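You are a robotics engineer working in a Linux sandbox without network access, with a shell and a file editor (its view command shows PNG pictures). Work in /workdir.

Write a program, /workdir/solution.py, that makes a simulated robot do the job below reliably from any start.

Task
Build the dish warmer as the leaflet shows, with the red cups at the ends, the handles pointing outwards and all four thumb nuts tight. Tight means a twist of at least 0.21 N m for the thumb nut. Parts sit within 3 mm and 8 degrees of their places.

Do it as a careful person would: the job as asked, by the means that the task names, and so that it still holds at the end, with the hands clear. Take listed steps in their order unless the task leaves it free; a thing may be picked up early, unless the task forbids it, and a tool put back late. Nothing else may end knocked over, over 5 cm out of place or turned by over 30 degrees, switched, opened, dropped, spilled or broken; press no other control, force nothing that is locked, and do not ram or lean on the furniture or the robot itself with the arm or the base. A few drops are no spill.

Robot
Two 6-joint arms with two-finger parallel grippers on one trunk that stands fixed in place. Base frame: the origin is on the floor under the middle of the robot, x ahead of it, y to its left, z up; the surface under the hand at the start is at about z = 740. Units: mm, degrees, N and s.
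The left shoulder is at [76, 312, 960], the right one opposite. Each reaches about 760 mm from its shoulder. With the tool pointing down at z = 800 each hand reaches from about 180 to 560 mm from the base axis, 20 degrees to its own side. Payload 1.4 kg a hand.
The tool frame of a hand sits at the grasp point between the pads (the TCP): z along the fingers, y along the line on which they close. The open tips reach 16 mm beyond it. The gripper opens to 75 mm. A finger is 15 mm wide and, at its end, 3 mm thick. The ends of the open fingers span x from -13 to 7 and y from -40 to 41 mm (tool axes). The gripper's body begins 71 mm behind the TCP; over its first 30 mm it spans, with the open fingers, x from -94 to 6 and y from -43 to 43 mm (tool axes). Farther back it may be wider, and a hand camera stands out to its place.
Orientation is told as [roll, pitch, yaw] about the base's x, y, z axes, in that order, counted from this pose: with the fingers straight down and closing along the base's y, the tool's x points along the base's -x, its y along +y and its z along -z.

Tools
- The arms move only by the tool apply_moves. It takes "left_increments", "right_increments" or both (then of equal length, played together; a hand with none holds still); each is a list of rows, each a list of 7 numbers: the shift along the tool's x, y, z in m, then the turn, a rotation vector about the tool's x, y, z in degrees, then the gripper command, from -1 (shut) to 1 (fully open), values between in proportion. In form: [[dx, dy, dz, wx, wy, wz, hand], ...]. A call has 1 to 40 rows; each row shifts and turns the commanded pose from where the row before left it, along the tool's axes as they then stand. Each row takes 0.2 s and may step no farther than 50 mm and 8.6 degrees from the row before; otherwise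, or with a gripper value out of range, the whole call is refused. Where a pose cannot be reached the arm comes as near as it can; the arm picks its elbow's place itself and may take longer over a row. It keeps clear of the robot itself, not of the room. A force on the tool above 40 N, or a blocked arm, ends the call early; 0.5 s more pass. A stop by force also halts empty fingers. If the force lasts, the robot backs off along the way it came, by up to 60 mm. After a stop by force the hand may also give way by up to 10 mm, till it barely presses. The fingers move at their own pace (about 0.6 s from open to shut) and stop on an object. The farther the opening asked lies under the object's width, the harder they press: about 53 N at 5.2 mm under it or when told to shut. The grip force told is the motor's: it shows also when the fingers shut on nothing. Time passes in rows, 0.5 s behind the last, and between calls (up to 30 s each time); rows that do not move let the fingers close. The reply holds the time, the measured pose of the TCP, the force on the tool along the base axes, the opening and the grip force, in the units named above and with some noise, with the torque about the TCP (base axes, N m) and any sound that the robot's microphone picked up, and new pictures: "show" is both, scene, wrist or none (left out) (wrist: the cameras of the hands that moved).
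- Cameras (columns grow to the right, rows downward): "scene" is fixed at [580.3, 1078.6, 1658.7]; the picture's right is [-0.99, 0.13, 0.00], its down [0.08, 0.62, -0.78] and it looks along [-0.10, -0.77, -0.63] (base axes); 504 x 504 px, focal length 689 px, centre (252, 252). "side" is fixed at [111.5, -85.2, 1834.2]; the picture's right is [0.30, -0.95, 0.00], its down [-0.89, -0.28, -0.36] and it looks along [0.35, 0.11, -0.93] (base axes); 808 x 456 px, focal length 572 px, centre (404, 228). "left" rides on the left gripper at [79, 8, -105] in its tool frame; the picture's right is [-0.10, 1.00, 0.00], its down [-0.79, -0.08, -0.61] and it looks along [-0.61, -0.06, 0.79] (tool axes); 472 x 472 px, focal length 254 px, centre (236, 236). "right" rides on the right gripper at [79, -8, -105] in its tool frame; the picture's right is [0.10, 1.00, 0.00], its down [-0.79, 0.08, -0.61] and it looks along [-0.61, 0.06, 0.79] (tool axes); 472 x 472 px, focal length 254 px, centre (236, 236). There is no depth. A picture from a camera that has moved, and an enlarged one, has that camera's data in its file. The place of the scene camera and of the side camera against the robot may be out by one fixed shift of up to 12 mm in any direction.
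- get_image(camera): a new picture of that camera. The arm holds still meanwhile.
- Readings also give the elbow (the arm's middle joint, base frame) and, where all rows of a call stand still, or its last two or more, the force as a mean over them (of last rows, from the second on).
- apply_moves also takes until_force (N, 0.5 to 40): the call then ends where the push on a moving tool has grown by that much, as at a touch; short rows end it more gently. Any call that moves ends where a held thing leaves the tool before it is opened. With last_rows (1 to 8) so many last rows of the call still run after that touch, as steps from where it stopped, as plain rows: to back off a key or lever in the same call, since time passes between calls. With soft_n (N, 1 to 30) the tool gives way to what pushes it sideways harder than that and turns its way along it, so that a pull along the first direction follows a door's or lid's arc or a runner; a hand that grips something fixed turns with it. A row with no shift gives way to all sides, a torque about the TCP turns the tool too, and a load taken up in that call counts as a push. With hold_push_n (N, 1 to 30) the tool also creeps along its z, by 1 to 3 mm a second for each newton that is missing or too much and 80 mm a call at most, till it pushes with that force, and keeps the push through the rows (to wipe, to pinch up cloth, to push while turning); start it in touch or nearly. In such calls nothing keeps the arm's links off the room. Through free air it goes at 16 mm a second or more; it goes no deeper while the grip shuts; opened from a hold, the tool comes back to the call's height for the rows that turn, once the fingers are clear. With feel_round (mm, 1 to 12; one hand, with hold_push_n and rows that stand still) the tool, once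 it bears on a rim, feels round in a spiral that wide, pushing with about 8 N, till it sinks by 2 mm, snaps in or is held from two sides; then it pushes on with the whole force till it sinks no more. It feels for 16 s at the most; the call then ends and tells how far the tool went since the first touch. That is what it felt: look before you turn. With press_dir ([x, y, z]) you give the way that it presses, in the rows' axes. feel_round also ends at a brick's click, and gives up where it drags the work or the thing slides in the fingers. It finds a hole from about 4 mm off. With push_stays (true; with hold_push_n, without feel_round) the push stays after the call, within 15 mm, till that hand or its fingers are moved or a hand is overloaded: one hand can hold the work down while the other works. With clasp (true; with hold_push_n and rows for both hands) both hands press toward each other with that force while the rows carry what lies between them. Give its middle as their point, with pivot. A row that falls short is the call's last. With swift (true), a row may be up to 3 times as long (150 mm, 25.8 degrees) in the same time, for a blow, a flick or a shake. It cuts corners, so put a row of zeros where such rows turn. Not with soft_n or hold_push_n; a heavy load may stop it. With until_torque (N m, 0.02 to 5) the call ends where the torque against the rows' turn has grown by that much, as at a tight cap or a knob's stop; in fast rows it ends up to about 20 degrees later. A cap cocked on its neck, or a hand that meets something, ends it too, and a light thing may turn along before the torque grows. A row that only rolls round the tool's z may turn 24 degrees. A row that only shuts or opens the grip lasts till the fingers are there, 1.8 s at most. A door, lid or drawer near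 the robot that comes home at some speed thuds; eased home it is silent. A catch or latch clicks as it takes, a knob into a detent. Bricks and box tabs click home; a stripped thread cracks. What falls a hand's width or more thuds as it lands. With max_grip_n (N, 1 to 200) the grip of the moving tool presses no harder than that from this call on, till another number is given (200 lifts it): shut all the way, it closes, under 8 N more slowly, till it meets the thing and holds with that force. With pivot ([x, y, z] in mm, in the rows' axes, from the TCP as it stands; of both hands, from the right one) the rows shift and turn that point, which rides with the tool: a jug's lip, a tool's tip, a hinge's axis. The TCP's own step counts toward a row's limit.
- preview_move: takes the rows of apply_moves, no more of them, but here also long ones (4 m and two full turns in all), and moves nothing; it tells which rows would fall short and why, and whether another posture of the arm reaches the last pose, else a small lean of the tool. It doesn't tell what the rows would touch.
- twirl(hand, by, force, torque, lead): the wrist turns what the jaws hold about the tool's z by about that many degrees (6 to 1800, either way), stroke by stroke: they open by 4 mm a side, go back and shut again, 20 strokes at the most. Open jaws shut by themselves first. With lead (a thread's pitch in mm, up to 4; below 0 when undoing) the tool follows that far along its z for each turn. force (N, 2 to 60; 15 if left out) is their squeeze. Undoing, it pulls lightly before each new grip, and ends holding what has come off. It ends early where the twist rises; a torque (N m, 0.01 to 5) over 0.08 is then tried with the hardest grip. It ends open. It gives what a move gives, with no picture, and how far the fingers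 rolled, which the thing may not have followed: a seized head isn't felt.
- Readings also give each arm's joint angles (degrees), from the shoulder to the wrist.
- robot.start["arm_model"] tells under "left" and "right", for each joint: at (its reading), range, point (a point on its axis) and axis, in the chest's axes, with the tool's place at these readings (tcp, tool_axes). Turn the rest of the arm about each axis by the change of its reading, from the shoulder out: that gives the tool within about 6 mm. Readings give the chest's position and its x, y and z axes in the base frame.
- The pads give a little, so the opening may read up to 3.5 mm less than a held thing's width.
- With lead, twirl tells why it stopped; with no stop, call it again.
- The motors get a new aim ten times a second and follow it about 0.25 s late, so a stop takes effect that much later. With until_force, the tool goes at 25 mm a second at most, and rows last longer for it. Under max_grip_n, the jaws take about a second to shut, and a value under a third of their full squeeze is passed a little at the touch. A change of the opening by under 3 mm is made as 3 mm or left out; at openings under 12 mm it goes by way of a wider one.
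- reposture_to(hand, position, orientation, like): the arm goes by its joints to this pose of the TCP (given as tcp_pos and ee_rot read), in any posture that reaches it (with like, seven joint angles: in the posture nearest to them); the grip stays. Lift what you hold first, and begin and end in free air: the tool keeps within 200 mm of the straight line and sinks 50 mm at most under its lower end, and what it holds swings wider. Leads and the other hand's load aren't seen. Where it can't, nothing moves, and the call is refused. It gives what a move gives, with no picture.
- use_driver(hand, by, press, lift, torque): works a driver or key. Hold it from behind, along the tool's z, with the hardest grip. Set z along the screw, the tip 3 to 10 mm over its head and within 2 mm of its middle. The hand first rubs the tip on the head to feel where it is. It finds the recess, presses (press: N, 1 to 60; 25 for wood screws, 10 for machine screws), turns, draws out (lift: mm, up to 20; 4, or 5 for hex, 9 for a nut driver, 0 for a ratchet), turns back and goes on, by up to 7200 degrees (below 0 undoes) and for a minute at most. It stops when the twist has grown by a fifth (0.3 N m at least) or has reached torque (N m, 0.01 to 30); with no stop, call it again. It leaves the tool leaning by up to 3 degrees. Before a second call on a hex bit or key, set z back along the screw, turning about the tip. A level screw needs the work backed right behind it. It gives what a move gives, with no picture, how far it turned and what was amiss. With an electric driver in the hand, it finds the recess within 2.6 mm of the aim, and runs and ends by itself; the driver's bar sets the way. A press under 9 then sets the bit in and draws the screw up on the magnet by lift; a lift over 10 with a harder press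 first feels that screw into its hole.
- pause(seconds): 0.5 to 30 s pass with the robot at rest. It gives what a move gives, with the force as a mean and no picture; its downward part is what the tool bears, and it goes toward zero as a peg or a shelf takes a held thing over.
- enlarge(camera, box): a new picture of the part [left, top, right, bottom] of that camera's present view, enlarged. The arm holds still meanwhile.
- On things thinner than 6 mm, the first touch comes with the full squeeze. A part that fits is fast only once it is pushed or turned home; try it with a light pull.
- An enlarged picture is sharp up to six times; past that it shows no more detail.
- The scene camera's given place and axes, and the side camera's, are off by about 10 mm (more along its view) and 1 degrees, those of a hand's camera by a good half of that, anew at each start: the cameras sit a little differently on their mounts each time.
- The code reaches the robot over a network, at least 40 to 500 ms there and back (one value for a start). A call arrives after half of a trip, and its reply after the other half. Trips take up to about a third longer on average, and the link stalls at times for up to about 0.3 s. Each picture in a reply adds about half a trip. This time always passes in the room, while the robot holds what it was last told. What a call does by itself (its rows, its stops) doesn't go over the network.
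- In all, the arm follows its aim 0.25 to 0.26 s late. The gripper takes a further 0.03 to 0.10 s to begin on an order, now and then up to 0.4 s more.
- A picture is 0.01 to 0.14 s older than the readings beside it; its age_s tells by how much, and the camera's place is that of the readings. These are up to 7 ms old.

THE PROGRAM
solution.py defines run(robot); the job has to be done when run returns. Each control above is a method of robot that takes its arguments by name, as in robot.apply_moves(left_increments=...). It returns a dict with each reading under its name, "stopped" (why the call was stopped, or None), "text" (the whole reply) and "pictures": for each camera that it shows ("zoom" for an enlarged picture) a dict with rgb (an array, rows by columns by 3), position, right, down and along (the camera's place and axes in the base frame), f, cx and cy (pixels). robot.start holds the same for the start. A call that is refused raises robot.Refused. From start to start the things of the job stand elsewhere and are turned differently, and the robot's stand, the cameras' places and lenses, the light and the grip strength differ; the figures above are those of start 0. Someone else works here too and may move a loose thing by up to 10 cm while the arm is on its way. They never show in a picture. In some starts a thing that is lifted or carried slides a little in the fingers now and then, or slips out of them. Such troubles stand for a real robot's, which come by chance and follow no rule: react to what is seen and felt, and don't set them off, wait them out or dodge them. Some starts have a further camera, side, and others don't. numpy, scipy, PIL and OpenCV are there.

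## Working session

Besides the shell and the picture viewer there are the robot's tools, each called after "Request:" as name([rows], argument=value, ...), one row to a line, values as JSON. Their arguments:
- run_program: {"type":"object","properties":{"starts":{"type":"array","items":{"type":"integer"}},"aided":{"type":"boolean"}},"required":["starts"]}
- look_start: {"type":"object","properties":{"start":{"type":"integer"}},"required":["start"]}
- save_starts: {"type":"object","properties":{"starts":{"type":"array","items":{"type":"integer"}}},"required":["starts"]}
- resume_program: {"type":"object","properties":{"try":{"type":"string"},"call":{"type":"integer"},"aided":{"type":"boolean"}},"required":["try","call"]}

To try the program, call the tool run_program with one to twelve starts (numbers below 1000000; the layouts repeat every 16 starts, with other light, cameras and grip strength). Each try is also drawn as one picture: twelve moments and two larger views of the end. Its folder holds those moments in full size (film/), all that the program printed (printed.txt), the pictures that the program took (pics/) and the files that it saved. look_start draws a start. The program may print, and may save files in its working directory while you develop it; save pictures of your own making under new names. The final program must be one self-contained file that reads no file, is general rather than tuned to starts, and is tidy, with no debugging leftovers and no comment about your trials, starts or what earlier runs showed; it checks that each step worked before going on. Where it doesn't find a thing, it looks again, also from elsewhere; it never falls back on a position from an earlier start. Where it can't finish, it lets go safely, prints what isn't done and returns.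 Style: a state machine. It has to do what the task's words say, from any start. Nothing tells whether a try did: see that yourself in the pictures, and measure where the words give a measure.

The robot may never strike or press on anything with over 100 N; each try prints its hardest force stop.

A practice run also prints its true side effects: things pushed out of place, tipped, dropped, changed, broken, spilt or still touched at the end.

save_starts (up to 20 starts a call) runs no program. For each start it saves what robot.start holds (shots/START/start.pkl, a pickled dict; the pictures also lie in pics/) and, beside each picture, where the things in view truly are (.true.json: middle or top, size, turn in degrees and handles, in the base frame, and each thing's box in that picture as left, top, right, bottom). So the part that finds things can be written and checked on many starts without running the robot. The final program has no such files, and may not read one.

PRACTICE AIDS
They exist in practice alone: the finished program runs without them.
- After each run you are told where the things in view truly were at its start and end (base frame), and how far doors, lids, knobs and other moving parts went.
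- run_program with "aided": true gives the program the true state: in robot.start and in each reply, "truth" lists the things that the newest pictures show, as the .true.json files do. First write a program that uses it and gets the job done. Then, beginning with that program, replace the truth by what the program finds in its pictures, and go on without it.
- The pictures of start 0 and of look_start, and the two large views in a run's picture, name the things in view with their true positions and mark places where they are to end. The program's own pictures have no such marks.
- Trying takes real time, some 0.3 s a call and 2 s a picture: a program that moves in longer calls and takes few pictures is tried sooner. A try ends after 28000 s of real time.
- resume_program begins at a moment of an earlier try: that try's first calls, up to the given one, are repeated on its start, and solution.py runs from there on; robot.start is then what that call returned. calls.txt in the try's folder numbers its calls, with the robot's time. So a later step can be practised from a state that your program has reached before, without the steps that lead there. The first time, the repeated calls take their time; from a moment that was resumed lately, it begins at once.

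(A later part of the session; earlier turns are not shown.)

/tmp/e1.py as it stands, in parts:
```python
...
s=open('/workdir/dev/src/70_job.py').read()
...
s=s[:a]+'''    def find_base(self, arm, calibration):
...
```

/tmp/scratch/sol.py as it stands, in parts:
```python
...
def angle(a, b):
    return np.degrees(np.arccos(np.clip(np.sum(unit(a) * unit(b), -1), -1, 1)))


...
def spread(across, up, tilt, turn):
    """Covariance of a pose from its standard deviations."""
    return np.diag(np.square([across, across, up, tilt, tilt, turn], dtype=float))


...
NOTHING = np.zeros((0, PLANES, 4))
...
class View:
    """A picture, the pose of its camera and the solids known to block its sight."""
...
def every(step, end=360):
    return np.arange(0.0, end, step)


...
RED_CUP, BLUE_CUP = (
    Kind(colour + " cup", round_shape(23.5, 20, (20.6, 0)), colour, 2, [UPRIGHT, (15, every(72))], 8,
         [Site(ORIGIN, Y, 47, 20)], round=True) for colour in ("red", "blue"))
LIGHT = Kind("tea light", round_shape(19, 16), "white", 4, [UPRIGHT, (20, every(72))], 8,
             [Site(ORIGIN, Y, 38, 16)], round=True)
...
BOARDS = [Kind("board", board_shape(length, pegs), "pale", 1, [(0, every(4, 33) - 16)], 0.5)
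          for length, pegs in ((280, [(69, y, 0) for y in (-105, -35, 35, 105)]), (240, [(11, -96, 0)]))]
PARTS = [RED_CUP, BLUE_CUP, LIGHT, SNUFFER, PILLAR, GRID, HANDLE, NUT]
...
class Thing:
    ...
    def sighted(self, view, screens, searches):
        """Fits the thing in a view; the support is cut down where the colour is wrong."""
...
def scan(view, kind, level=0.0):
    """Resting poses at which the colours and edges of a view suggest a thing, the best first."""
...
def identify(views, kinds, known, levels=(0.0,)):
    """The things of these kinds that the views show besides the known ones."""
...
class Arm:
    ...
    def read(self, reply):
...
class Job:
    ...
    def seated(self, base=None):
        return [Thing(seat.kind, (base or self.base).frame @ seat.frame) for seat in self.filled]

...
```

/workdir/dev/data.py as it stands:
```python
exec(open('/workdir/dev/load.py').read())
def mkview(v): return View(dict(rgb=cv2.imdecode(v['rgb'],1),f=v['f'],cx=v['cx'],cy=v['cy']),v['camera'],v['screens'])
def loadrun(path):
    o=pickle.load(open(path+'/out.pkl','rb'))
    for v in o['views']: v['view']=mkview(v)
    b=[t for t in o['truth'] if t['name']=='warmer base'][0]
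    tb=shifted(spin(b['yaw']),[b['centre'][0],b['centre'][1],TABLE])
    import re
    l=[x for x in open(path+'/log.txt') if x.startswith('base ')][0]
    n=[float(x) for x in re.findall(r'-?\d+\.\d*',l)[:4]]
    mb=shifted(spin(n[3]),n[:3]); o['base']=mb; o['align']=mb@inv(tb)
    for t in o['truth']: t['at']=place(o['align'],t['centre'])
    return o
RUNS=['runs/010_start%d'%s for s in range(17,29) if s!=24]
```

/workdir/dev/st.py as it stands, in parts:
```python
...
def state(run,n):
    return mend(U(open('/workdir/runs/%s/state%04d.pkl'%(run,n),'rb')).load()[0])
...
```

```bash
cd /workdir; cat dev/devlog.py; cat dev/show.py; cat dev/ed.py
```

```text
# ---- dev only: logging, pictures, checkpoints
import pickle, time, sys, os, types
np.set_printoptions(precision=2, suppress=True, linewidth=250)
LOG = open('log.txt', 'w', buffering=1); SHOTS = open('shots.pkl', 'wb'); TEXT = open('text.txt', 'w', buffering=1); DEV = dict(calls=0, shots=0, time=0)
def log(*a): print(*['%.2f' % x if isinstance(x, float) else x for x in a], file=LOG)
def keep(view, **k):
    return dict(rgb=cv2.imencode('.png', view.rgb)[1], f=view.f, cx=view.centre[0] + .5, cy=view.centre[1] + .5, camera=view.camera, screens=view.screens, **k)
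def shot(view, kind=None, frame=None, screens=NOTHING, tag=''):
    pickle.dump(keep(view, kind=kind and kind.name, frame=frame, more=screens.astype(np.float32), tag=tag, call=DEV['calls']), SHOTS); SHOTS.flush(); DEV['shots'] += 1
    return '#%d' % (DEV['shots'] - 1)
def called(rig, name, arguments, reply):
    DEV['calls'] += 1; DEV['time'] = reply.get('time', DEV['time'])
    if 'left_tcp_pos' in reply: rig.last = {k: v for k, v in reply.items() if k not in ('pictures', 'truth')}
    rest = [l for l in reply['text'].split('\n') if not l.startswith(('left_', 'right_', 'chest', 'time'))]
    if name not in ('enlarge', 'get_image'): TEXT.write('%d %s %s\n' % (DEV['calls'], name, rest))
    if name == 'twirl' or reply.get('stopped'): log('    !!', name, reply.get('stopped'), '|', ' '.join(l for l in reply['text'].split('\n') if not l.startswith(('left_', 'right_', 'chest', 'time')))[:400])
    for k in reply:
        if 'sound' in k or 'heard' in k: log('    !! sound', k, reply[k])
ALLKINDS = lambda: [BASE] + PARTS + BOARDS
class P(pickle.Pickler):
    def persistent_id(self, o):
        if isinstance(o, Kind): return 'K%d' % (ALLKINDS().index(o) if o.name != 'base' else 0)
        if isinstance(o, type) and globals().get(o.__name__) is o and o.__module__ == __name__: return 'C' + o.__name__
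        if o is DEV.get('robot'): return 'R'
        if o is DEV['robot'].Refused: return 'X'
        if isinstance(o, State): return 'S' + o.name
    def reducer_override(self, o):
        if not isinstance(o, type) and type(o).__module__ == __name__ and hasattr(o, '__dict__') and not callable(o):
            return object.__new__, (type(o),), {k: v for k, v in o.__dict__.items() if k not in ('views',)}
        return NotImplemented
class U(pickle.Unpickler):
    def persistent_load(self, p):
        return ALLKINDS()[int(p[1:])] if p[0] == 'K' else globals()[p[1:]] if p[0] == 'C' else State[p[1:]] if p[0] == 'S' else DEV['robot'].Refused if p == 'X' else DEV['robot']
def checkpoint(job, state):
    DEV['robot'] = job.rig.robot
    log('==', state.name, 'call', DEV['calls'], 't', DEV['time'], 'cpu', time.process_time())
    if state.name in ('CHOOSE', 'FIT', 'TIGHTEN', 'SURVEY'):
        with open('state%04d.pkl' % DEV['calls'], 'wb') as f: P(f).dump((job, state, DEV['calls']))
def resumed(robot):
    DEV['robot'] = robot
    if robot.start.get('time', 0) > 0.5:
        job, state, DEV['calls'] = U(open(open('/workdir/dev/resume.txt').read().strip(), 'rb')).load()
        mend(job)
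        for a in job.arms: a.posture = list(robot.start[a.hand + '_joint angles']) if a.hand + '_joint angles' in robot.start else getattr(a, 'posture', None)
        return job, state
    return Job(robot), State.CALIBRATE
MOVES = open('moves.pkl', 'wb')
def record(arm, before, path, free):
    pickle.dump(dict(hand=arm.hand, before=before, path=path, free=free, way=arm.way, command=arm.command, joints=arm.joints, sag=arm.sag(arm.joints), call=DEV['calls']), MOVES); MOVES.flush()
def mend(job):
    for a in job.arms: a.__dict__.setdefault('mishaps', [])
    for k in ('lost', 'origin'): job.__dict__.setdefault(k, None)
    job.__dict__.setdefault('onward', State.CHOOSE); job.__dict__.setdefault('relays', 0)
    for a in job.arms:
        c = a.chain
        if c.axes[5] @ c.tool[:3, 2] < 0:
            c.axes[5] *= -1; c.zero[5] *= -1
            for n in ('joints', 'command', 'errors'): v = getattr(a, n).copy(); v[5] *= -1; setattr(a, n, v)
    job.troubles = Setback, DEV['robot'].Refused
    fresh = seats(); job.todo = fresh[len(fresh) - len(job.todo):]; job.filled = fresh[:len(job.filled)]
    return job
"""show.py RUN n n n [scale] : overlays of logged shots"""
exec(open('/workdir/dev/data.py').read())
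import sys,glob
def shots(run):
    f=open(glob.glob('/workdir/runs/%s*/shots.pkl'%run)[0],'rb'); out=[]
    try:
        while True: out.append(pickle.load(f))
    except EOFError: return out
KINDS={k.name:k for k in [BASE]+PARTS}
if __name__=='__main__' and len(sys.argv)>2:
    S=shots(sys.argv[1]); ims=[]; ns=[int(a) for a in sys.argv[2:] if '.' not in a]; sc=[float(a) for a in sys.argv[2:] if '.' in a] or [1.]
    for n in ns:
        s=S[n]; V=mkview(s); ims.append(overlay(V,[(KINDS[s['kind']].shape,s['frame'])] if s['kind'] else [],screens=s['more']))
    montage(ims,min(len(ims),3 if sc[0]>.8 else 4),labels=ns,scale=sc[0])
def sub(f,a,b,n=1):
    f='/workdir/dev/src/'+f if '/' not in f else f
    s=open(f).read(); assert a in s,(f,a[:80]); assert n==0 or s.count(a)==n,(f,a[:80],s.count(a)); open(f,'w').write(s.replace(a,b))
def cut(f,a,b,new):
    """replace from marker a up to (not including) marker b"""
    f='/workdir/dev/src/'+f if '/' not in f else f
    s=open(f).read(); assert s.count(a)==1,(f,a,s.count(a)); i=s.index(a); j=s.index(b,i+len(a)) if b else len(s); open(f,'w').write(s[:i]+new+s[j:])
```

```bash
cd /workdir; python3 dev/show.py 041_start139 51 52 53 54 55 0.9; cat dev/src/10_math.py dev/src/20_shape.py
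```

```text
"""Builds the dish warmer of the leaflet with two arms.

Units are mm and degrees, and a pose is a 4 x 4 matrix in the robot's base frame. The file goes
from geometry over vision, arm control and planning to the job itself, which is a state machine.
"""
import itertools
from contextlib import suppress
from copy import copy
from dataclasses import dataclass, replace
from enum import Enum, auto
from functools import cached_property, lru_cache

import cv2
import numpy as np
from scipy.optimize import least_squares
from scipy.spatial import ConvexHull
from scipy.spatial.transform import Rotation

# ---------------------------------------------------------------- poses

X, Y, Z = np.eye(3)
RAD = np.pi / 180
TABLE = 740.0
HANDS = ("left", "right")
DOWN = np.diag([-1.0, 1.0, -1.0])


def unit(v):
    return v / np.maximum(np.linalg.norm(v, axis=-1, keepdims=True), 1e-9)


def rot(vector):
    """Rotation matrices of rotation vectors."""
    matrices = Rotation.from_rotvec(np.reshape(vector, (-1, 3)) * RAD).as_matrix()
    return matrices.reshape(np.shape(vector) + (3,))


def rotvec(matrix):
    return Rotation.from_matrix(matrix).as_rotvec() / RAD


def pose(position=(0, 0, 0), rotation=np.eye(3)):
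    """One pose, or a stack of them."""
    position, rotation = np.asarray(position, float), np.asarray(rotation, float)
    out = np.zeros(np.broadcast_shapes(position.shape[:-1], rotation.shape[:-2]) + (4, 4))
    out[..., :3, :3], out[..., :3, 3], out[..., 3, 3] = rotation, position, 1
    return out


def spin(angle, axis=Z):
    return pose(rotation=rot(np.multiply.outer(angle, axis)))


def inv(frame):
    return np.linalg.inv(frame)


def place(frame, points):
    """Points given in a frame (or a stack of frames), in that frame's parent."""
    return np.asarray(points, float) @ np.swapaxes(frame[..., :3, :3], -1, -2) + (
        frame[..., None, :3, 3] if np.ndim(points) > 1 else frame[..., :3, 3])


def nudged(frame, step):
    """The frame shifted by step[:3] and turned about its own origin by step[3:]."""
    return pose(frame[:3, 3] + step[..., :3], rot(step[..., 3:]) @ frame[:3, :3])


def shifted(frame, shift):
    return pose(frame[..., :3, 3] + shift, frame[..., :3, :3])


def gap(frame, other):
    """The step that nudges the frame onto the other one."""
    turn = rotvec(other[..., :3, :3] @ np.swapaxes(frame[..., :3, :3], -1, -2))
    return np.concatenate([other[..., :3, 3] - frame[..., :3, 3], turn], -1)


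def close(frame, other, distance, degrees):
    step = gap(frame, other)
    return np.linalg.norm(step[:3]) < distance and np.linalg.norm(step[3:]) < degrees


def angle(a, b):
    return np.degrees(np.arccos(np.clip(np.sum(unit(a) * unit(b), -1), -1, 1)))


def swing(a, b):
    """The shortest rotation vector that turns direction a onto direction b."""
    return unit(np.cross(a, b)) * angle(a, b)


def heading(frame):
    return np.degrees(np.arctan2(frame[1, 0], frame[0, 0]))


def wrap(degrees):
    return (degrees + 180) % 360 - 180


def spread(across, up, tilt, turn):
    """Covariance of a pose from its standard deviations."""
    return np.diag(np.square([across, across, up, tilt, tilt, turn], dtype=float))


# ---------------------------------------------------------------- shapes

PLANES = 14
NOTHING = np.zeros((0, PLANES, 4))


def hull(points):
    """The convex solid round the points, as rows [n, d] with n.x + d <= 0 inside."""
    planes = np.unique(ConvexHull(points).equations.round(5) + 0.0, axis=0)
    return np.resize(planes, (PLANES, 4))


def corners(low, high):
    return np.array(list(itertools.product(*zip(low, high))), float)


def disc(radius, z, count=12):
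    turn = np.arange(count) * 2 * np.pi / count
    return np.c_[radius * np.cos(turn), radius * np.sin(turn), np.full(count, z)]


def clearance(points, radii, solids, enough, floor=TABLE):
    """How far each ball stays from the solids and the table, counted up to enough."""
    radii = np.broadcast_to(radii, points.shape[:-1])
    out = np.minimum(points[..., 2] - radii - floor, enough).ravel()
    balls = np.c_[points.reshape(-1, 3), radii.ravel()].astype(np.float32)
    box = np.c_[corners(balls[:, :3].min(0), balls[:, :3].max(0)), np.ones(8)]
    apart = (solids @ box.T > enough + radii.max()).all(2).any(1)
    for solid in solids[~apart].astype(np.float32):
        near, close, far = np.arange(len(balls)), balls, -np.inf
        for plane in solid[np.argsort(-solid[:, :3] @ balls[0, :3] - solid[:, 3])]:
            far = np.maximum(far, close @ np.append(plane[:3], np.float32(-1)) + plane[3])
            keep = far < enough
            near, close, far = near[keep], close[keep], far[keep]
            if not len(near):
                break
        out[near] = np.minimum(out[near], far)
    return out.reshape(radii.shape)


def hidden(points, eye, solids, shrink=0.0):
    """Whether a solid stands between the eye and each of the points."""
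    if not len(solids) or not len(points):
        return np.zeros(len(points), bool)
    ends = solids @ np.c_[np.vstack([eye, corners(points.min(0), points.max(0))]), np.ones(9)].T
    planes = solids[~(ends > 0).all(2).any(1)].reshape(-1, 4)
    if not len(planes):
        return np.zeros(len(points), bool)
    at_point = (points @ planes[:, :3].T + planes[:, 3] + shrink).reshape(len(points), -1, PLANES)
    slope = (planes[:, :3] @ eye + planes[:, 3] + shrink).reshape(-1, PLANES) - at_point
    cut = -at_point / np.where(slope == 0, 1e-9, slope)
    enter = np.where(slope < 0, cut, 0).max(-1)
    leave = np.where(slope >= 0, cut, 1).min(-1)
    return ((leave - enter) * np.linalg.norm(eye - points, axis=1)[:, None] > 1.5).any(-1)


class Shape:
    """A rigid thing: the edges that a camera sees of it and the convex solids that it fills."""

    def __init__(self, pitch, tolerance=0.1):
        self.pitch, self.tolerance = pitch, tolerance
        self.grazing = 0.12               # the sine of the flattest angle under which a face shows
        self.edges = np.zeros((0, 15))    # point, tangent, both faces, bevel, shading, weight
        self.flanks = np.zeros((0, 6))    # point on an upright axis, radius, its slope, weight
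        self.solids = NOTHING
        self.skin = np.zeros((0, 3))      # the corners of the solids
        self.core = np.zeros((0, 3))      # points well inside them

    def _stations(self, length):
        count = max(1, round(length / self.pitch))
        return (np.arange(count) + 0.5) / count

    def edge(self, points, tangent, face, other, bevel=0.0, shading=0, weight=1.0):
        """Shading is 1 where the first face looks brighter than the other, -1 where darker."""
        columns = [np.broadcast_to(v, points.shape) for v in (points, tangent, face, other)]
        rest = np.tile([bevel, shading, weight], (len(points), 1))
        self.edges = np.vstack([self.edges, np.hstack(columns + [rest])])

    def line(self, start, end, face, other, **looks):
        start, way = np.array(start, float), np.subtract(end, start)
        self.edge(start + np.outer(self._stations(np.linalg.norm(way)), way), unit(way),
                  face, other, **looks)

    def circle(self, centre, radius, face, other, **looks):
        """The faces are given by their outward and upward parts."""
        out = disc(1, 0, max(12, len(self._stations(2 * np.pi * radius))))
        self.edge(centre + radius * out, np.cross(Z, out), unit(face[0] * out + face[1] * Z),
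                  unit(other[0] * out + other[1] * Z), **looks)

    def flank(self, foot, radius, top, top_radius, weight=1.0):
        """The smooth side of an upright cone or cylinder."""
        height = top - foot[2]
        self.flanks = np.vstack([self.flanks] + [
            [*(foot + s * height * Z), radius + s * (top_radius - radius),
             (top_radius - radius) / height, weight] for s in self._stations(height)])

    def solid(self, points):
        self.solids = np.concatenate([self.solids, hull(points)[None]])
        self.skin = np.vstack([self.skin, points])
        middle = np.mean(points, 0)
        self.core = np.vstack([self.core, middle, middle + 0.75 * (points - middle)])

    def drum(self, centre, radius, low, high, top_radius=None):
        self.solid(np.vstack([disc(radius, low), disc(top_radius or radius, high)]) + centre)

    def bar(self, low, high, bevel, along=(0, 1, 2), **looks):
        """A box, with its edges along the given axes."""
        self.solid(corners(low, high))
        for axis in along:
            b, c = (axis + 1) % 3, (axis + 2) % 3
            for sb, sc in itertools.product((-1, 1), repeat=2):
                start = np.array(low, float)
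                start[b], start[c] = (high if sb > 0 else low)[b], (high if sc > 0 else low)[c]
                end = start.copy()
                start[axis], end[axis] = low[axis] + bevel, high[axis] - bevel
                self.line(start, end, sb * np.eye(3)[b], sc * np.eye(3)[c], bevel=bevel, **looks)

    def carrying(self, things):
        """This shape, in sight of which the things stand upright where their frames say."""
        shape = copy(self)
        shape.patches = self.patches
        for thing in things:
            edges, flanks = thing.kind.shape.edges.copy(), thing.kind.shape.flanks.copy()
            edges[:, :12] = edges[:, :12] @ np.kron(np.eye(4), thing.frame[:3, :3].T)
            edges[:, :3] += thing.frame[:3, 3]
            flanks[:, :3] += thing.frame[:3, 3]
            shape.edges, shape.flanks = np.vstack([shape.edges, edges]), np.vstack([shape.flanks, flanks])
            shape.solids = np.concatenate([shape.solids, thing.solids])
        return shape

    @cached_property
    def patches(self):
        """Points on the surface, a little way in from its edges, and their normals."""
        point, a, b = self.edges[:, :3], self.edges[:, 6:9], self.edges[:, 9:12]
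        inset, cosine = 1.6 + self.edges[:, 12:13], np.sum(a * b, 1, keepdims=True)
        crease = cosine[:, 0] < 0.9
        out = disc(1, 0)
        flank = self.flanks[:, None, :3] + self.flanks[:, None, 3:4] * out
        return (np.vstack([(point + inset * unit(cosine * a - b))[crease],
                           (point + inset * unit(cosine * b - a))[crease], *flank]),
                np.vstack([a[crease], b[crease], np.tile(out, (len(flank), 1))]))

    def solids_at(self, frame):
        return self.solids @ inv(frame)

    def outline(self, frame, eye):
        """Points, tangents, brighter sides and weights (0 if turned away) of all the edges."""
        eye = place(inv(frame), eye)
        point, tangent, a, b = (self.edges[:, k:k + 3] for k in range(0, 12, 3))
        bevel, shading, weight = self.edges[:, 12:13], self.edges[:, 13:14], self.edges[:, 14]
        core = point - bevel * (a + b)
        sight = unit(eye - core)
        fa, fb = np.sum(a * sight, 1), np.sum(b * sight, 1)
        crease = (fa > 0) & (fb > 0)
        normal = unit(np.where(crease[:, None], a + b, abs(fb)[:, None] * a + abs(fa)[:, None] * b))
        point = core + bevel * normal
        side = np.cross(tangent, sight)
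        first = np.where(fa > 0, np.sum(side * (np.sum(a * b, 1)[:, None] * a - b), 1),
                         np.sum(side * b, 1))
        bright = shading * np.sign(first)[:, None] * side
        weight = weight * (np.maximum(fa, fb) > self.grazing) * np.where(
            crease, (np.minimum(fa, fb) > 0.06) / (1 + bevel[:, 0] ** 2), 1)

        centre, radius, slope = self.flanks[:, :3], self.flanks[:, 3], self.flanks[:, 4]
        away = eye - centre
        cosine = (radius + slope * away[:, 2]) / np.maximum(np.hypot(away[:, 0], away[:, 1]), 1e-6)
        turn = np.arctan2(away[:, 1], away[:, 0]) + np.outer([1, -1], np.arccos(cosine.clip(-1, 1)))
        out = np.stack([np.cos(turn), np.sin(turn), 0 * turn], -1)
        point = np.vstack([point, *(centre + radius[:, None] * out)])
        tangent = np.vstack([tangent, *unit(slope[:, None] * out + Z)])
        bright = np.vstack([bright, *(0 * out)])
        length = np.minimum(1, 2 * np.hypot(*unit(away)[:, :2].T))
        weight = np.r_[weight, np.tile(self.flanks[:, 5] * length * (abs(cosine) < 0.95), 2)]
        rotation = frame[:3, :3].T
        return place(frame, point), tangent @ rotation, bright @ rotation, weight
```

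View /tmp/v.png

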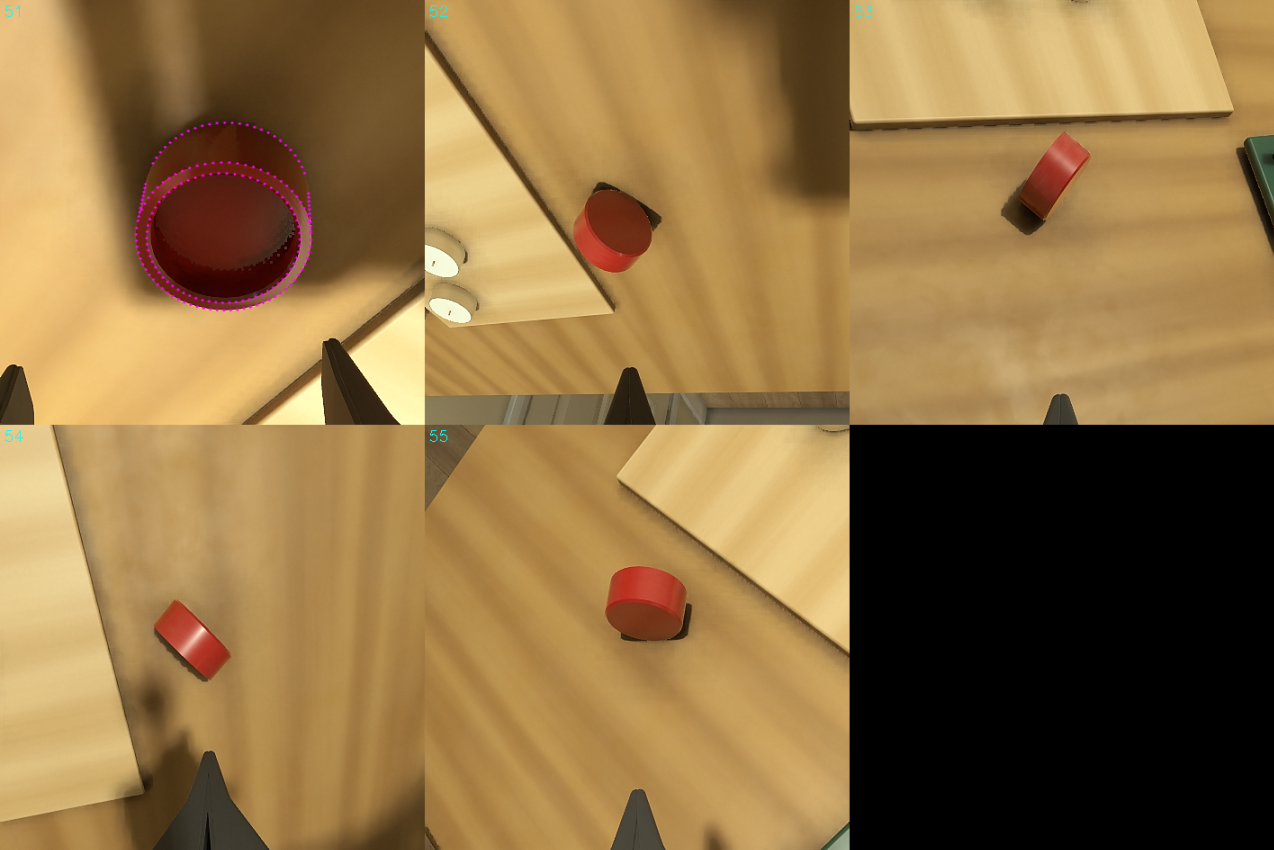

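```bash
cd /workdir; cat dev/t_sv.py; cat dev/data.py; cat dev/src/25_parts.py | sed -n 1,70p
```

```text
import sys; A=sys.argv[1:]; sys.argv=sys.argv[:1]
exec(open('/workdir/dev/show.py').read())
for r in A:
    S=shots(r); VV=[mkview(s) for s in S if s['tag']=='survey'][:12]; t=time.time()
    F=identify(VV,PARTS+BOARDS,[]); print(r,'%.0fs'%(time.time()-t),len(F),[(f.kind.name,round(float(f.merit),2),f.frame[:3,3].round().tolist()) for f in F if f.kind in BOARDS or f.merit<.66])
exec(open('/workdir/dev/load.py').read())
def mkview(v): return View(dict(rgb=cv2.imdecode(v['rgb'],1),f=v['f'],cx=v['cx'],cy=v['cy']),v['camera'],v['screens'])
def loadrun(path):
    o=pickle.load(open(path+'/out.pkl','rb'))
    for v in o['views']: v['view']=mkview(v)
    b=[t for t in o['truth'] if t['name']=='warmer base'][0]
    tb=shifted(spin(b['yaw']),[b['centre'][0],b['centre'][1],TABLE])
    import re
    l=[x for x in open(path+'/log.txt') if x.startswith('base ')][0]
    n=[float(x) for x in re.findall(r'-?\d+\.\d*',l)[:4]]
    mb=shifted(spin(n[3]),n[:3]); o['base']=mb; o['align']=mb@inv(tb)
    for t in o['truth']: t['at']=place(o['align'],t['centre'])
    return o
RUNS=['runs/010_start%d'%s for s in range(17,29) if s!=24]

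# ---------------------------------------------------------------- the parts

ORIGIN = np.zeros(3)
UP, UNDER, OUT, IN = (0, 1), (0, -1), (1, 0), (-1, 0)
PLATE, SHOULDER, ROD_TOP = 14.4, 91.4, 105.0    # over its shoulder a rod is a thin threaded stud
RODS = np.array([[x, y, 0.0] for x in (-145, 145) for y in (45, -45)])
RINGS = np.array([[x, 12, 0.0] for x in (-90, -30, 30, 90)])
PEG = np.array([0, -44, 0.0])


def base_shape():
    """The origin lies on the table under the plate's middle, and x runs along the plate."""
    shape = Shape(3.0, 0.25)
    shape.solid(corners((-165, -65, 0), (165, 65, PLATE)))
    for s in (-1, 1):
        shape.line((-162, 65 * s, PLATE), (162, 65 * s, PLATE), Z, s * Y, bevel=3.0)
        shape.line((165 * s, -62, PLATE), (165 * s, 62, PLATE), Z, s * X, bevel=3.0)
    for ring, (radius, wall) in itertools.product(RINGS, ((24.2, IN), (27.7, OUT))):
        shape.circle(ring + (PLATE + 4) * Z, radius, UP, wall, shading=1)
        shape.circle(ring + PLATE * Z, radius, UNDER, wall, shading=1, weight=0.6)
    for rod in RODS:
        shape.flank(rod + (PLATE + 2) * Z, 3.95, ROD_TOP - 3, 3.95, weight=0.7)
        shape.circle(rod + ROD_TOP * Z, 3.0, UP, (1, 1), weight=0.5)
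        shape.drum(rod, 4.1, PLATE, ROD_TOP)
    shape.flank(PEG + PLATE * Z, 3.95, PLATE + 13, 3.95)
    shape.drum(PEG, 4.1, PLATE, PLATE + 14)
    return shape


def round_shape(radius, height, holes=(0.0, 0.0)):
    """A drum about its middle, with holes in its top and bottom."""
    shape = Shape(2.0)
    shape.grazing = min(shape.grazing, 2 / height)
    for hole, z, face in zip(holes, (height / 2, -height / 2), (UP, UNDER)):
        shape.circle(z * Z, radius, face, OUT)
        if hole:
            shape.circle(z * Z, hole, face, face)
    shape.flank(-height / 2 * Z, radius, height / 2, radius)
    shape.drum(ORIGIN, radius, -height / 2, height / 2)
    return shape


def nut_shape():
    """A fluted disc on a boss; the origin lies at half its height."""
    shape = Shape(1.5)
    shape.circle(7 * Z, 13.3, UP, OUT)
    shape.circle(7 * Z, 4.1, UP, UP, weight=2)
    shape.circle(-2.1 * Z, 13.3, UNDER, OUT, weight=0.7)
    shape.circle(-7 * Z, 7.9, UNDER, OUT)
    shape.circle(-7 * Z, 4.1, UNDER, UNDER)
    shape.flank(-1 * Z, 13.8, 6, 13.8, weight=0.5)
    shape.drum(ORIGIN, 13.8, -2.1, 7)
    shape.drum(ORIGIN, 7.9, -7, -2.1)
    return shape


def snuffer_shape():
    """The origin lies where the straight foot goes over into the cone."""
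    shape = Shape(1.5)
    shape.circle(-12 * Z, 12.0, UNDER, OUT)
    shape.circle(-12 * Z, 4.5, UNDER, UNDER)
    profile = [(-12, 12.0), (0, 12.0), (18, 4.0), (23, 5.5)]
    for (low, radius), (high, top_radius) in zip(profile, profile[1:]):
        shape.flank(low * Z, radius, high, top_radius)
    shape.circle(23 * Z, 5.5, (0.4, 1), (1, -0.3))
    shape.drum(ORIGIN, 12.0, -12, 0)
    shape.drum(ORIGIN, 12.0, 0, 25, 4.0)
    return shape
```

```bash
cd /workdir; cat dev/src/30_view.py dev/src/27_hand.py dev/src/45_calib.py; sed -n 70,130p dev/src/25_parts.py
```

```text
# ---------------------------------------------------------------- fitting shapes to pictures

RANDOM = np.random.default_rng(0)

# The range of each colour in log(red / green), log(blue / green) and log(green).
COLOURS = {
    "red": ((0.42, -0.52, 0), (3, 0.2, 6)),
    "blue": ((-0.9, -0.05, 0), (0.12, 3, 6)),
    "green": ((-0.9, -0.6, 0), (0.0, -0.12, 6)),
    "white": ((-0.12, -0.31, 4.6), (0.16, 0.1, 6)),
    "black": ((-0.05, -0.36, 0), (0.26, 0.1, 4.75)),
    "brass": ((-0.1, -5, 0), (0.8, -0.82, 6)),
    "brown": ((0.46, -0.8, 0), (0.9, -0.3, 6)),
    "pale": ((0.03, -0.52, 4.4), (0.29, -0.25, 6)),
}


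class View:
    """A picture, the pose of its camera and the solids known to block its sight."""

    def __init__(self, picture, camera, screens=NOTHING):
        self.rgb = np.ascontiguousarray(picture["rgb"], np.uint8)
        self.size = np.array(self.rgb.shape[1::-1])
        self.f, self.centre = picture["f"], np.array([picture["cx"], picture["cy"]]) - 0.5
        self.camera, self.screens = camera, screens
        self.suggestions, self._fields = {}, {}

    @cached_property
    def tone(self):
        return cv2.GaussianBlur(16 * np.sqrt(self.rgb.astype(np.float32) + 4), (0, 0), 0.8)

    @cached_property
    def halved(self):
        cx, cy = (self.centre + 0.5) / 2
        small = cv2.resize(self.rgb, None, fx=0.5, fy=0.5, interpolation=cv2.INTER_AREA)
        return View(dict(rgb=small, f=self.f / 2, cx=cx, cy=cy), self.camera, self.screens)

    @cached_property
    def hues(self):
        logs = np.log(cv2.GaussianBlur(self.rgb, (0, 0), 0.8).astype(np.float32) + 4)
        return cv2.transform(logs, np.array([[1.0, -1, 0], [0, -1, 1], [0, 1, 0]]))

    def coloured(self, colour):
        return cv2.inRange(self.hues, *COLOURS[colour])

    @property
    def eye(self):
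        return self.camera[:3, 3]

    def project(self, points):
        local = (points - self.eye) @ self.camera[:3, :3]
        return self.centre + self.f * local[..., :2] / np.maximum(local[..., 2:], 1)

    def ray(self, pixels):
        local = np.insert((pixels - self.centre) / self.f, 2, 1.0, axis=-1)
        return local @ self.camera[:3, :3].T

    def on_level(self, pixels, z):
        ray = self.ray(pixels)
        return self.eye + ray * (z - self.eye[2]) / np.minimum(ray[..., 2:], -1e-3)

    def inside(self, pixels, margin=3):
        return ((pixels >= margin) & (pixels < self.size - margin)).all(-1)

    def field(self, blur):
        """The direction of the sharp edges near each pixel, as a doubled angle."""
        if not self._fields:
            gx, gy = (cv2.Sobel(self.tone, -1, k, 1 - k) / 8 for k in (1, 0))
            xx, xy, yy = (np.einsum("ijk,ijk->ij", a, b) for a, b in ((gx, gx), (gx, gy), (gy, gy)))
            strength = np.sqrt(xx + yy)
            sharp = np.maximum(strength - cv2.GaussianBlur(strength, (0, 0), 2.5), 0)
            scale = sharp ** 2 / (sharp ** 2 + 1.5 ** 2) / (xx + yy + 1e-3)
            self._fields[0] = np.dstack([(xx - yy) * scale, 2 * xy * scale])
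        if blur not in self._fields:
            self._fields[blur] = cv2.GaussianBlur(self._fields[0], (0, 0), blur) * max(1, blur / 1.3)
        return self._fields[blur]


def sample(image, pixels):
    return cv2.remap(image, np.ascontiguousarray(pixels, np.float32), None, cv2.INTER_LINEAR)


class Trace:
    """The edges of a shape where a view should show them, and how they move with its pose."""

    def __init__(self, view, shape, frame, screens=NOTHING, most=None):
        points, tangents, bright, weight = shape.outline(frame, view.eye)
        keep = np.flatnonzero((weight > 0) & view.inside(view.project(points)))
        framed = weight[keep].sum() / max(weight.sum(), 1)
        if most and len(keep) > most:
            keep = keep[np.linspace(0, len(keep) - 1, most).astype(int)]
        if len(shape.solids) > 1:
            keep = keep[~hidden(points[keep], view.eye, shape.solids_at(frame), 1.3)]
        bare = max(len(keep), 1)
        keep = keep[~hidden(points[keep], view.eye, np.concatenate([view.screens, screens]))]
        self.seen = framed * len(keep) / bare
        self.view, self.keep, self.points, self.weight = view, keep, points[keep], weight[keep]
        self.pixels = view.project(self.points)
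        axes = view.camera[:3, :3].T
        depth = (self.points - view.eye) @ axes[2]
        slant = (self.pixels - view.centre) / view.f
        shift = (axes[:2] - slant[..., None] * axes[2]) * (view.f / depth)[:, None, None]
        lever = (self.points - frame[:3, 3])[:, None]
        self.motion = np.concatenate([shift, np.cross(lever, shift) * RAD], -1)
        self.along = unit(np.einsum("nij,nj->ni", shift, tangents[keep]))
        self.normal = self.along[:, ::-1] * [1, -1]
        self.across = np.einsum("ni,nij->nj", self.normal, self.motion)
        self.shading = np.sign(np.einsum("nj,nj->n", self.across[:, :3], bright[keep]))
        nx, ny = self.normal.T
        self.doubled = np.c_[nx * nx - ny * ny, 2 * nx * ny] * self.weight[:, None]

    def match(self, steps, blur):
        """How well the picture's edges agree with the trace after each of the steps."""
        moved = self.pixels + (steps @ self.motion.reshape(-1, 6).T).reshape(len(steps), -1, 2)
        found = sample(self.view.field(blur), moved)
        return found.reshape(len(steps), -1) @ self.doubled.ravel() / self.weight.sum()

    def peaks(self, reach):
        """Offsets along the normals, and strengths, of the edges within reach of the trace."""
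        offsets = np.arange(-reach - 1, reach + 1.1, 0.5)
        line = self.pixels[:, None] + offsets[:, None] * self.normal[:, None]
        tone = sum(sample(self.view.tone, line + k * self.along[:, None]) for k in (-1.5, 0, 1.5))
        slope = (tone[:, 2:] - tone[:, :-2]) / 3
        size = np.linalg.norm(slope, axis=2)
        before, here, after = size[:, :-2], size[:, 1:-1], size[:, 2:]
        peak = (here >= before) & (here > after)
        peak &= slope[:, 1:-1].sum(2) * self.shading[:, None] >= 0
        fine = 0.25 * (before - after) / np.minimum(before - 2 * here + after, -1e-6)
        strength = peak * here ** 2 / (here ** 2 + 4.0 ** 2)
        return offsets[2:-2] + fine.clip(-0.25, 0.25), strength


@dataclass
class Fit:
    frame: np.ndarray
    information: np.ndarray    # what the pictures alone tell about the pose
    support: float             # share of the visible edges that were found
    seen: float                # share of the edges that were visible
    evidence: float = 0.0      # how many edge points were found
    vagueness: float = 0.0     # by what share the thing's size may be out

    @property
    def merit(self):
        return self.support * min(1, 0.5 + self.seen)


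def search(view, shape, frame, doubt, screens):
    """Tries many poses within the doubt, ever closer round the best ones."""
    trace = Trace(view, shape, frame, screens, most=130)
    if len(trace.keep) < 8:
        return frame
    root = np.linalg.cholesky(doubt)
    stretch = trace.across @ root
    sizes, ways = np.linalg.eigh(stretch.T @ stretch / len(stretch))
    sizes, ways = np.sqrt(np.maximum(sizes, 1e-6)), root @ ways
    blurs = [b for b in (8, 5, 3, 2, 1.3) if b <= max(2, sizes.max() / 2)]
    count = int(np.clip(30 * np.prod(np.maximum(1, sizes / blurs[0])), 400, 4000))
    tries = RANDOM.normal(size=(count, 6)) * 1.2 * (sizes > 0.5)
    for blur in blurs:
        for _ in range(2):
            score = trace.match(tries @ ways.T, blur) - 0.004 * np.sum(tries ** 2, 1)
            best = tries[np.argsort(-score)[:25]]
            shake = RANDOM.normal(size=(250, 6)) * np.minimum(0.7 * blur / sizes, 0.5)
            tries = np.vstack([best, np.repeat(best, 10, 0) + shake * (sizes > 0.5)])
    return nudged(frame, ways @ best[0])


def fit(view, shape, guess, doubt, screens, frame):
    """Draws a shape from a start near the guess onto the edges of a view."""
    prior = np.linalg.inv(doubt)
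    for reach, widths in ((6, (2.5, 1.8, 1.3, 1.0)), (3, (1.0, 0.8, 0.7, 0.7))):
        trace = Trace(view, shape, frame, screens, most=900)
        if len(trace.keep) < 6:
            return Fit(guess, np.zeros((6, 6)), 0.0, 0.0)
        play = shape.tolerance * view.f / np.median(np.linalg.norm(trace.points - view.eye, axis=1))
        offsets, strength = trace.peaks(reach + round(2 * play))
        step, pull = np.zeros(6), gap(frame, guess)
        for width in np.hypot(widths, play):
            miss = offsets - (trace.across @ step)[:, None]
            share = strength * np.exp(-0.5 * (miss / width) ** 2)
            total = share.sum(1)
            trust = trace.weight * total / (total + 0.15) / (1 + width ** 2)
            target = (share * miss).sum(1) / (total + 1e-9)
            information = trace.across.T @ (trace.across * trust[:, None])
            step += np.linalg.solve(information + prior,
                                    trace.across.T @ (trust * target) + prior @ (pull - step))
        frame = nudged(frame, step)
    found = (strength * np.exp(-0.5 * miss ** 2 / (1.1 ** 2 + play ** 2))).max(1)
    evidence = found @ trace.weight
    return Fit(frame, information, evidence / trace.weight.sum(), trace.seen, evidence,
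               0.15 / np.linalg.norm(np.ptp(trace.points, axis=0) + 1))


def best_fit(view, shape, guess, doubt, screens=NOTHING, searches=2):
    """The best of a fit that starts at the guess and of some that search round it first."""
    starts = [guess] + [search(view, shape, guess, doubt, screens) for _ in range(searches)]
    if searches and view.f > 2 * np.linalg.norm(guess[:3, 3] - view.eye):
        starts.append(best_fit(view.halved, shape, guess, doubt, screens, searches).frame)
    fits = [fit(view, shape, guess, doubt, screens, start) for start in starts]
    return max(fits, key=lambda fitted: fitted.merit)


def about(eye, frame, slack):
    """The doubt about where a camera sees a thing, from the doubt about the camera's pose."""
    lever = np.eye(6)
    lever[:3, 3:] = np.cross(np.eye(3), frame[:3, 3] - eye).T * RAD
    return lever @ slack @ lever.T


def blur_of(fitted, eye, slack):
    """The doubt left by a fit: that of its edges, of the camera's pose and of the thing's size."""
    sight = np.r_[fitted.frame[:3, 3] - eye, 0, 0, 0] * fitted.vagueness
    return (2 * np.linalg.inv(fitted.information + 1e-4 * np.eye(6))
            + about(eye, fitted.frame, slack) + np.outer(sight, sight))

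# A finger at some places along the tool's z: how far it reaches to -x, and how thick it is.
FINGER = np.array([(-71.0, -94.0, 15.0), (-47.0, -64.0, 23.0), (-11.6, -30.0, 7.5), (16.0, -6.0, 2.7)])
FINGER_BACK = 6.3


def hand_screens(opening):
    """The solids of a hand that block the sight of its own camera, in the tool's frame."""
    pieces = [corners((-100, -55, -200), (8, 55, -64))]
    for s, k in itertools.product((-1, 1), range(3)):
        pieces.append([(x, s * (opening / 2 + y), z + 0.8) for z, far, thick in FINGER[k:k + 2]
                       for x, y in ((FINGER_BACK + 0.8, -0.8), (FINGER_BACK + 0.8, thick + 0.8),
                                    (far - 0.8, -0.8), (far - 0.8, 3))])
    return np.array([hull(piece) for piece in pieces])


@lru_cache(maxsize=None)
def hand_balls():
    """Balls that make up the shut hand, its camera and its wrist: [x, y, z, radius, finger]."""
    balls = [(79, 0, -105, 20, 0), (40, 0, -122, 16, 0), (-44, 0, -125, 48, 0), (-44, 0, -170, 66, 0)]
    balls += [(x, y, -85, 14, 0) for x in np.linspace(-83, -5, 5) for y in np.linspace(-34, 34, 4)]
    balls += [(-83, y, -60, 13, 0) for y in (-25, 0, 25)]
    for z in (14.6, 11, 7, 2, -4, -11, -19, -28, -38, -49, -61):
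        far, thick = (np.interp(z, FINGER[:, 0], FINGER[:, k]) for k in (1, 2))
        radius = thick / 2
        count = int((FINGER_BACK - far) / max(5, 1.5 * radius)) + 1
        balls += [(x, s * radius, z, radius, s) for s in (-1, 1)
                  for x in np.linspace(far + radius, FINGER_BACK - radius, count)]
    return np.array(balls)


def hand_clearance(tools, opening, solids, enough):
    """How far the hand stays from everything at each of its poses."""
    balls = hand_balls()
    apart = np.reshape(opening, (-1, 1)) / 2 * tools[:, :3, 1]
    points = place(tools, balls[:, :3]) + balls[:, 4:] * apart[:, None]
    return clearance(points, balls[:, 3], solids, enough).min(-1)

# ---------------------------------------------------------------- calibration

def whitener(fitted, eye, slack):
    """Turns the error of a fitted pose into standard deviations."""
    return np.linalg.inv(np.linalg.cholesky(blur_of(fitted, eye, slack)))


class Calibration:
    """Finds the arms' errors from what each camera sees of its fingers and of the base."""

    EXPECTED = np.array([2.0] * 6 + [3, 3, 3, 0.7, 1.2, 0.7] + [7, 6, 8, 0.5, 0.5, 0.5])

    def __init__(self, arms):
        self.arms = arms
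        self.fingers, self.sightings = {arm: [] for arm in arms}, {arm: [] for arm in arms}
        self.places = []    # x, y and heading of the base wherever it has stood

    def add_fingers(self, arm, fitted):
        slack = spread(0.1, 0.1, 0.03, 0.03)
        self.fingers[arm].append((fitted.frame, whitener(fitted, arm.given_mount[:3, 3], slack)))

    def add_place(self, frame):
        self.places.append([*frame[:2, 3], heading(frame)])

    def add_sighting(self, arm, view, fitted):
        white = whitener(fitted, view.eye, spread(0.4, 0.4, 0.12, 0.12))
        self.sightings[arm].append((arm.joints, view.camera, fitted.frame, white, len(self.places) - 1))

    @staticmethod
    def frames(places):
        places = np.reshape(places, (-1, 3))
        return shifted(spin(places[:, 2]), np.c_[places[:, :2], np.full(len(places), TABLE)])

    def residuals(self, values):
        out = [np.ravel(values[36:] - np.ravel(self.places)) / 100]
        for arm, errors in zip(self.arms, values[:36].reshape(2, 18)):
            out.append(errors / self.EXPECTED)
            tool = arm.given_mount @ inv(nudged(arm.given_mount, errors[12:]))
            out += [white @ gap(frame, tool) for frame, white in self.fingers[arm]]
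            if self.sightings[arm]:
                joints, camera, frame, white, index = map(np.array, zip(*self.sightings[arm]))
                base = camera @ inv(arm.camera_at(joints, errors)) @ self.frames(values[36:])[index]
                out.append(np.ravel(white @ gap(frame, base)[..., None]))
        return np.concatenate(out)

    def solve(self):
        """Corrects the arms and gives the pose of the base where it now stands."""
        start = np.concatenate([arm.errors for arm in self.arms] + self.places)
        values = least_squares(self.residuals, start, max_nfev=4).x
        values = least_squares(self.residuals, values, loss="soft_l1", f_scale=3, max_nfev=4).x
        for arm, errors in zip(self.arms, values[:36].reshape(2, 18)):
            arm.errors = errors
        self.places = values[36:].reshape(-1, 3).tolist()
        return self.frames(self.places)[-1] if self.places else None



def grid_shape():
    """Its ends count for more than its long bars, which look the same all along."""
    shape = Shape(1.5)
    for rod, s in itertools.product(RODS, (-1, 1)):
        shape.circle(rod + 6 * s * Z, 4.75, (0, s), (0, s))
    shape.pitch = 3.0
    for x in (-145, 145):
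        shape.bar((x - 11, -60, -6), (x + 11, 60, 6), 0.0)
    shape.pitch = 12.0
    for y in (-56, -19, 19, 56):
        shape.bar((-134, y - 4, -6), (134, y + 4, 6), 0.6, along=[0])
    return shape


def handle_shape():
    """The origin lies in the middle of the bar with the holes, and x points to the grip."""
    shape = Shape(3.0)
    shape.bar((-11, -60, -5), (11, 60, 5), 0.0)
    shape.bar((36.5, -40, -5), (52, 40, 11), 3.0)
    for s in (-1, 1):
        shape.bar((11, 32 * s - 5, -5), (36.5, 32 * s + 5, 5), 0.6, along=[0])
        shape.circle(45 * s * Y + 5 * Z, 4.75, UP, UP)
        shape.circle(45 * s * Y - 5 * Z, 4.75, UNDER, UNDER)
    return shape


def board_shape(length, pegs):
    """One of the boards that the parts are laid out on; the origin lies in its top."""
    shape = Shape(5.0)
    shape.solid(corners((-95, -length / 2, -8), (95, length / 2, 0)))
    for s in (-1, 1):
        shape.line((95 * s, -length / 2, 0), (95 * s, length / 2, 0), Z, s * X, shading=1)
        shape.line((-95, s * length / 2, 0), (95, s * length / 2, 0), Z, s * Y, shading=1)
    for peg in np.array(pegs, float):
        shape.flank(peg, 3.5, 10, 3.5, weight=2)
        shape.drum(peg, 4.5, 0, 12)
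    return shape


def finger_outline(opening):
    """The dark outline of both fingers as the hand's camera sees it, in the tool's frame."""
    shape = Shape(1.5)
    back = [(6.2, 3.1, 13.4), (6.2, 7.5, -11.6), (6.3, 11.6, -21.6), (6.3, 18.0, -36.5)]
    face = [(-9.0, 0.1, 11.4), (-22.0, 0.4, -2.8), (-30.0, 1.0, -11.8)]
    tip = [(7.3, 0.6, 14.1), (7.3, 2.5, 14.1)]
    for s in (-1, 1):
        for line, outside, count in ((back, s * Y, 1), (face, -s * Y, 1), (tip, Z, 6)):
            points = (np.array(line) + opening / 2 * Y) * [1, s, 1]
            for start, end in zip(points, points[1:]):
                shape.line(start, end, outside, (X - Z + outside) / 3, shading=1, weight=count)
    return shape
```

```bash
cd /workdir; cat > dev/t_wheel.py <<'E'
import sys; A=sys.argv[1:]
exec(open('/workdir/dev/st.py').read())
def mkview(v): return View(dict(rgb=cv2.imdecode(v['rgb'],1),f=v['f'],cx=v['cx'],cy=v['cy']),v['camera'],v['screens'])
def shots(run):
    f=open(glob.glob('/workdir/runs/%s*/shots.pkl'%run)[0],'rb'); out=[]
    try:
        while True: out.append(pickle.load(f))
    except EOFError: return out
def show(F): return [(f.kind.name[:5],round(float(f.merit),2),f.frame[:3,3].round().astype(int).tolist(),round(angle(f.frame[:3,2],Z))) for f in F]
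K=[RED_CUP,BLUE_CUP,LIGHT]; old=[list(k.rests) for k in K]
def wheels(on):
    for k,o in zip(K,old): k.rests=o+([(90,every(20))] if on else [])
if not A:
    S=shots('041_start139'); job=state('041_start139',156); wheels(True)
    for n in (2,3,4):
        V=[mkview(s) for s in S[52:52+n]]; t=time.time()
        F=identify(V,[RED_CUP],[job.base,*job.seated(),*job.loose]); print(n,time.time()-t,show(F),F and F[0].frame[:3,2])
for r in A:
    S=shots(r); res=[]
    for on in (False,True):
        wheels(on); VV=[mkview(s) for s in S if s['tag']=='survey'][:12]; t=time.time()
        F=identify(VV,PARTS+BOARDS,[]); res.append((time.time()-t,F))
    print(r,['%.0fs n%d'%(t,len(F)) for t,F in res],[show([f for f in F if f.kind in K and (f.merit<.66 or angle(f.frame[:3,2],Z)>25)]) for t,F in res],flush=True)
E
python3 dev/t_wheel.py; (python3 dev/t_wheel.py 041_start119 041_start129 041_start130 041_start131 041_start132 041_start133 > /tmp/a.txt &  python3 dev/t_wheel.py 041_start134 041_start136 041_start139 041_start140 041_start143 041_start144 > /tmp/b.txt; wait); cat /tmp/a.txt /tmp/b.txt
```

```text
2 0.1773056983947754 [] []
3 0.23078250885009766 [] []
4 0.30439019203186035 [] []
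041_start119 ['26s n22', '28s n22'] [[('red c', 0.63, [364, 207, 746], 1), ('blue ', 0.6, [375, 106, 751], 4)], [('red c', 0.63, [364, 207, 746], 1), ('blue ', 0.6, [375, 106, 750], 4)]]
041_start129 ['24s n22', '27s n22'] [[], [('red c', 0.66, [367, 331, 749], 12)]]
041_start130 ['28s n22', '32s n22'] [[('red c', 0.66, [382, 256, 747], 10)], [('red c', 0.66, [382, 257, 747], 10)]]
041_start131 ['25s n22', '28s n22'] [[('tea l', 0.54, [646, 371, 751], 2)], [('tea l', 0.54, [646, 371, 751], 2)]]
041_start132 ['25s n22', '30s n22'] [[('red c', 0.58, [407, 231, 761], 16)], [('red c', 0.58, [407, 231, 761], 16)]]
041_start133 ['24s n22', '27s n22'] [[], []]
041_start134 ['25s n22', '27s n22'] [[('red c', 0.59, [361, 250, 747], 3)], [('red c', 0.61, [361, 250, 747], 3)]]
041_start136 ['27s n22', '31s n22'] [[], []]
041_start139 ['24s n22', '29s n22'] [[], []]
041_start140 ['26s n22', '30s n22'] [[('blue ', 0.65, [448, 548, 754], 15), ('red c', 0.55, [352, 438, 750], 1)], [('blue ', 0.65, [448, 548, 754], 15), ('red c', 0.57, [511, -248, 770], 94)]]
041_start143 ['26s n22', '29s n22'] [[('blue ', 0.64, [407, 163, 753], 6)], [('blue ', 0.64, [406, 164, 752], 5)]]
041_start144 ['25s n22', '28s n22'] [[], []]
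```

```bash
cd /workdir; cat > /tmp/t.py <<'E'
import sys; sys.argv=['x','--']
src=open('/workdir/dev/t_wheel.py').read().split('if not A:')[0]
exec(src)
S=shots('041_start139'); job=state('041_start139',156); wheels(True)
for s in S[52:56]:
    V=mkview(s); fr=scan(V,RED_CUP); print(len(fr))
    for f in fr:
        t=Thing(RED_CUP,f,spread(4,4,8,5)); g=t.sighted(V,NOTHING,0); h=t.sighted(V,NOTHING,2); print('  ',f[:3,3].round(),f[:3,2].round(2),round(g.support,2),round(g.seen,2),round(h.support,2),h.frame[:3,3].round(),h.frame[:3,2].round(2))
E
python3 /tmp/t.py
```

```text
5
   [386. 306. 768.] [0.87 0.5  0.  ] 0.76 1.0 0.78 [389. 312. 763.] [0.82 0.57 0.05]
   [386. 307. 768.] [-0.87 -0.5   0.  ] 0.65 1.0 0.65 [387. 310. 765.] [-0.79 -0.61  0.07]
   [386. 308. 768.] [0.64 0.77 0.  ] 0.74 1.0 0.79 [390. 314. 762.] [0.78 0.62 0.06]
   [401. 324. 760.] [0.15 0.21 0.97] 0.27 1.0 0.32 [403. 326. 758.] [0.26 0.17 0.95]
   [404. 326. 754.] [0. 0. 1.] 0.21 1.0 0.38 [396. 320. 755.] [ 0.02 -0.3   0.96]
6
   [390. 317. 767.] [-0.64 -0.77  0.  ] 0.57 1.0 0.91 [388. 313. 766.] [-0.79 -0.61  0.01]
   [390. 317. 768.] [0.64 0.77 0.  ] 0.55 1.0 0.92 [388. 313. 766.] [ 0.79  0.61 -0.01]
   [386. 312. 768.] [0.87 0.5  0.  ] 0.6 1.0 0.92 [389. 312. 765.] [ 0.79  0.61 -0.01]
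   [406. 306. 760.] [0.15 0.21 0.97] 0.17 1.0 0.25 [405. 313. 757.] [0.06 0.17 0.98]
   [372. 334. 767.] [-0.64 -0.77  0.  ] 0.3 1.0 0.81 [376. 331. 775.] [-0.75 -0.66 -0.1 ]
   [372. 335. 768.] [0.64 0.77 0.  ] 0.28 1.0 0.81 [376. 332. 775.] [0.71 0.69 0.13]
3
   [387. 312. 768.] [-0.87 -0.5   0.  ] 0.66 1.0 0.92 [386. 313. 759.] [-0.8  -0.59 -0.06]
   [388. 312. 768.] [0.87 0.5  0.  ] 0.66 1.0 0.92 [386. 313. 759.] [0.8  0.59 0.06]
   [386. 311. 768.] [0.64 0.77 0.  ] 0.46 1.0 0.64 [386. 313. 759.] [ 0.78  0.61 -0.14]
3
   [387. 308. 768.] [0.87 0.5  0.  ] 0.79 1.0 0.79 [387. 311. 765.] [0.82 0.58 0.02]
   [387. 308. 768.] [-0.87 -0.5   0.  ] 0.63 1.0 0.66 [388. 313. 762.] [-0.79 -0.61  0.04]
   [388. 309. 768.] [0.64 0.77 0.  ] 0.47 1.0 0.78 [388. 313. 763.] [0.78 0.62 0.04]
```

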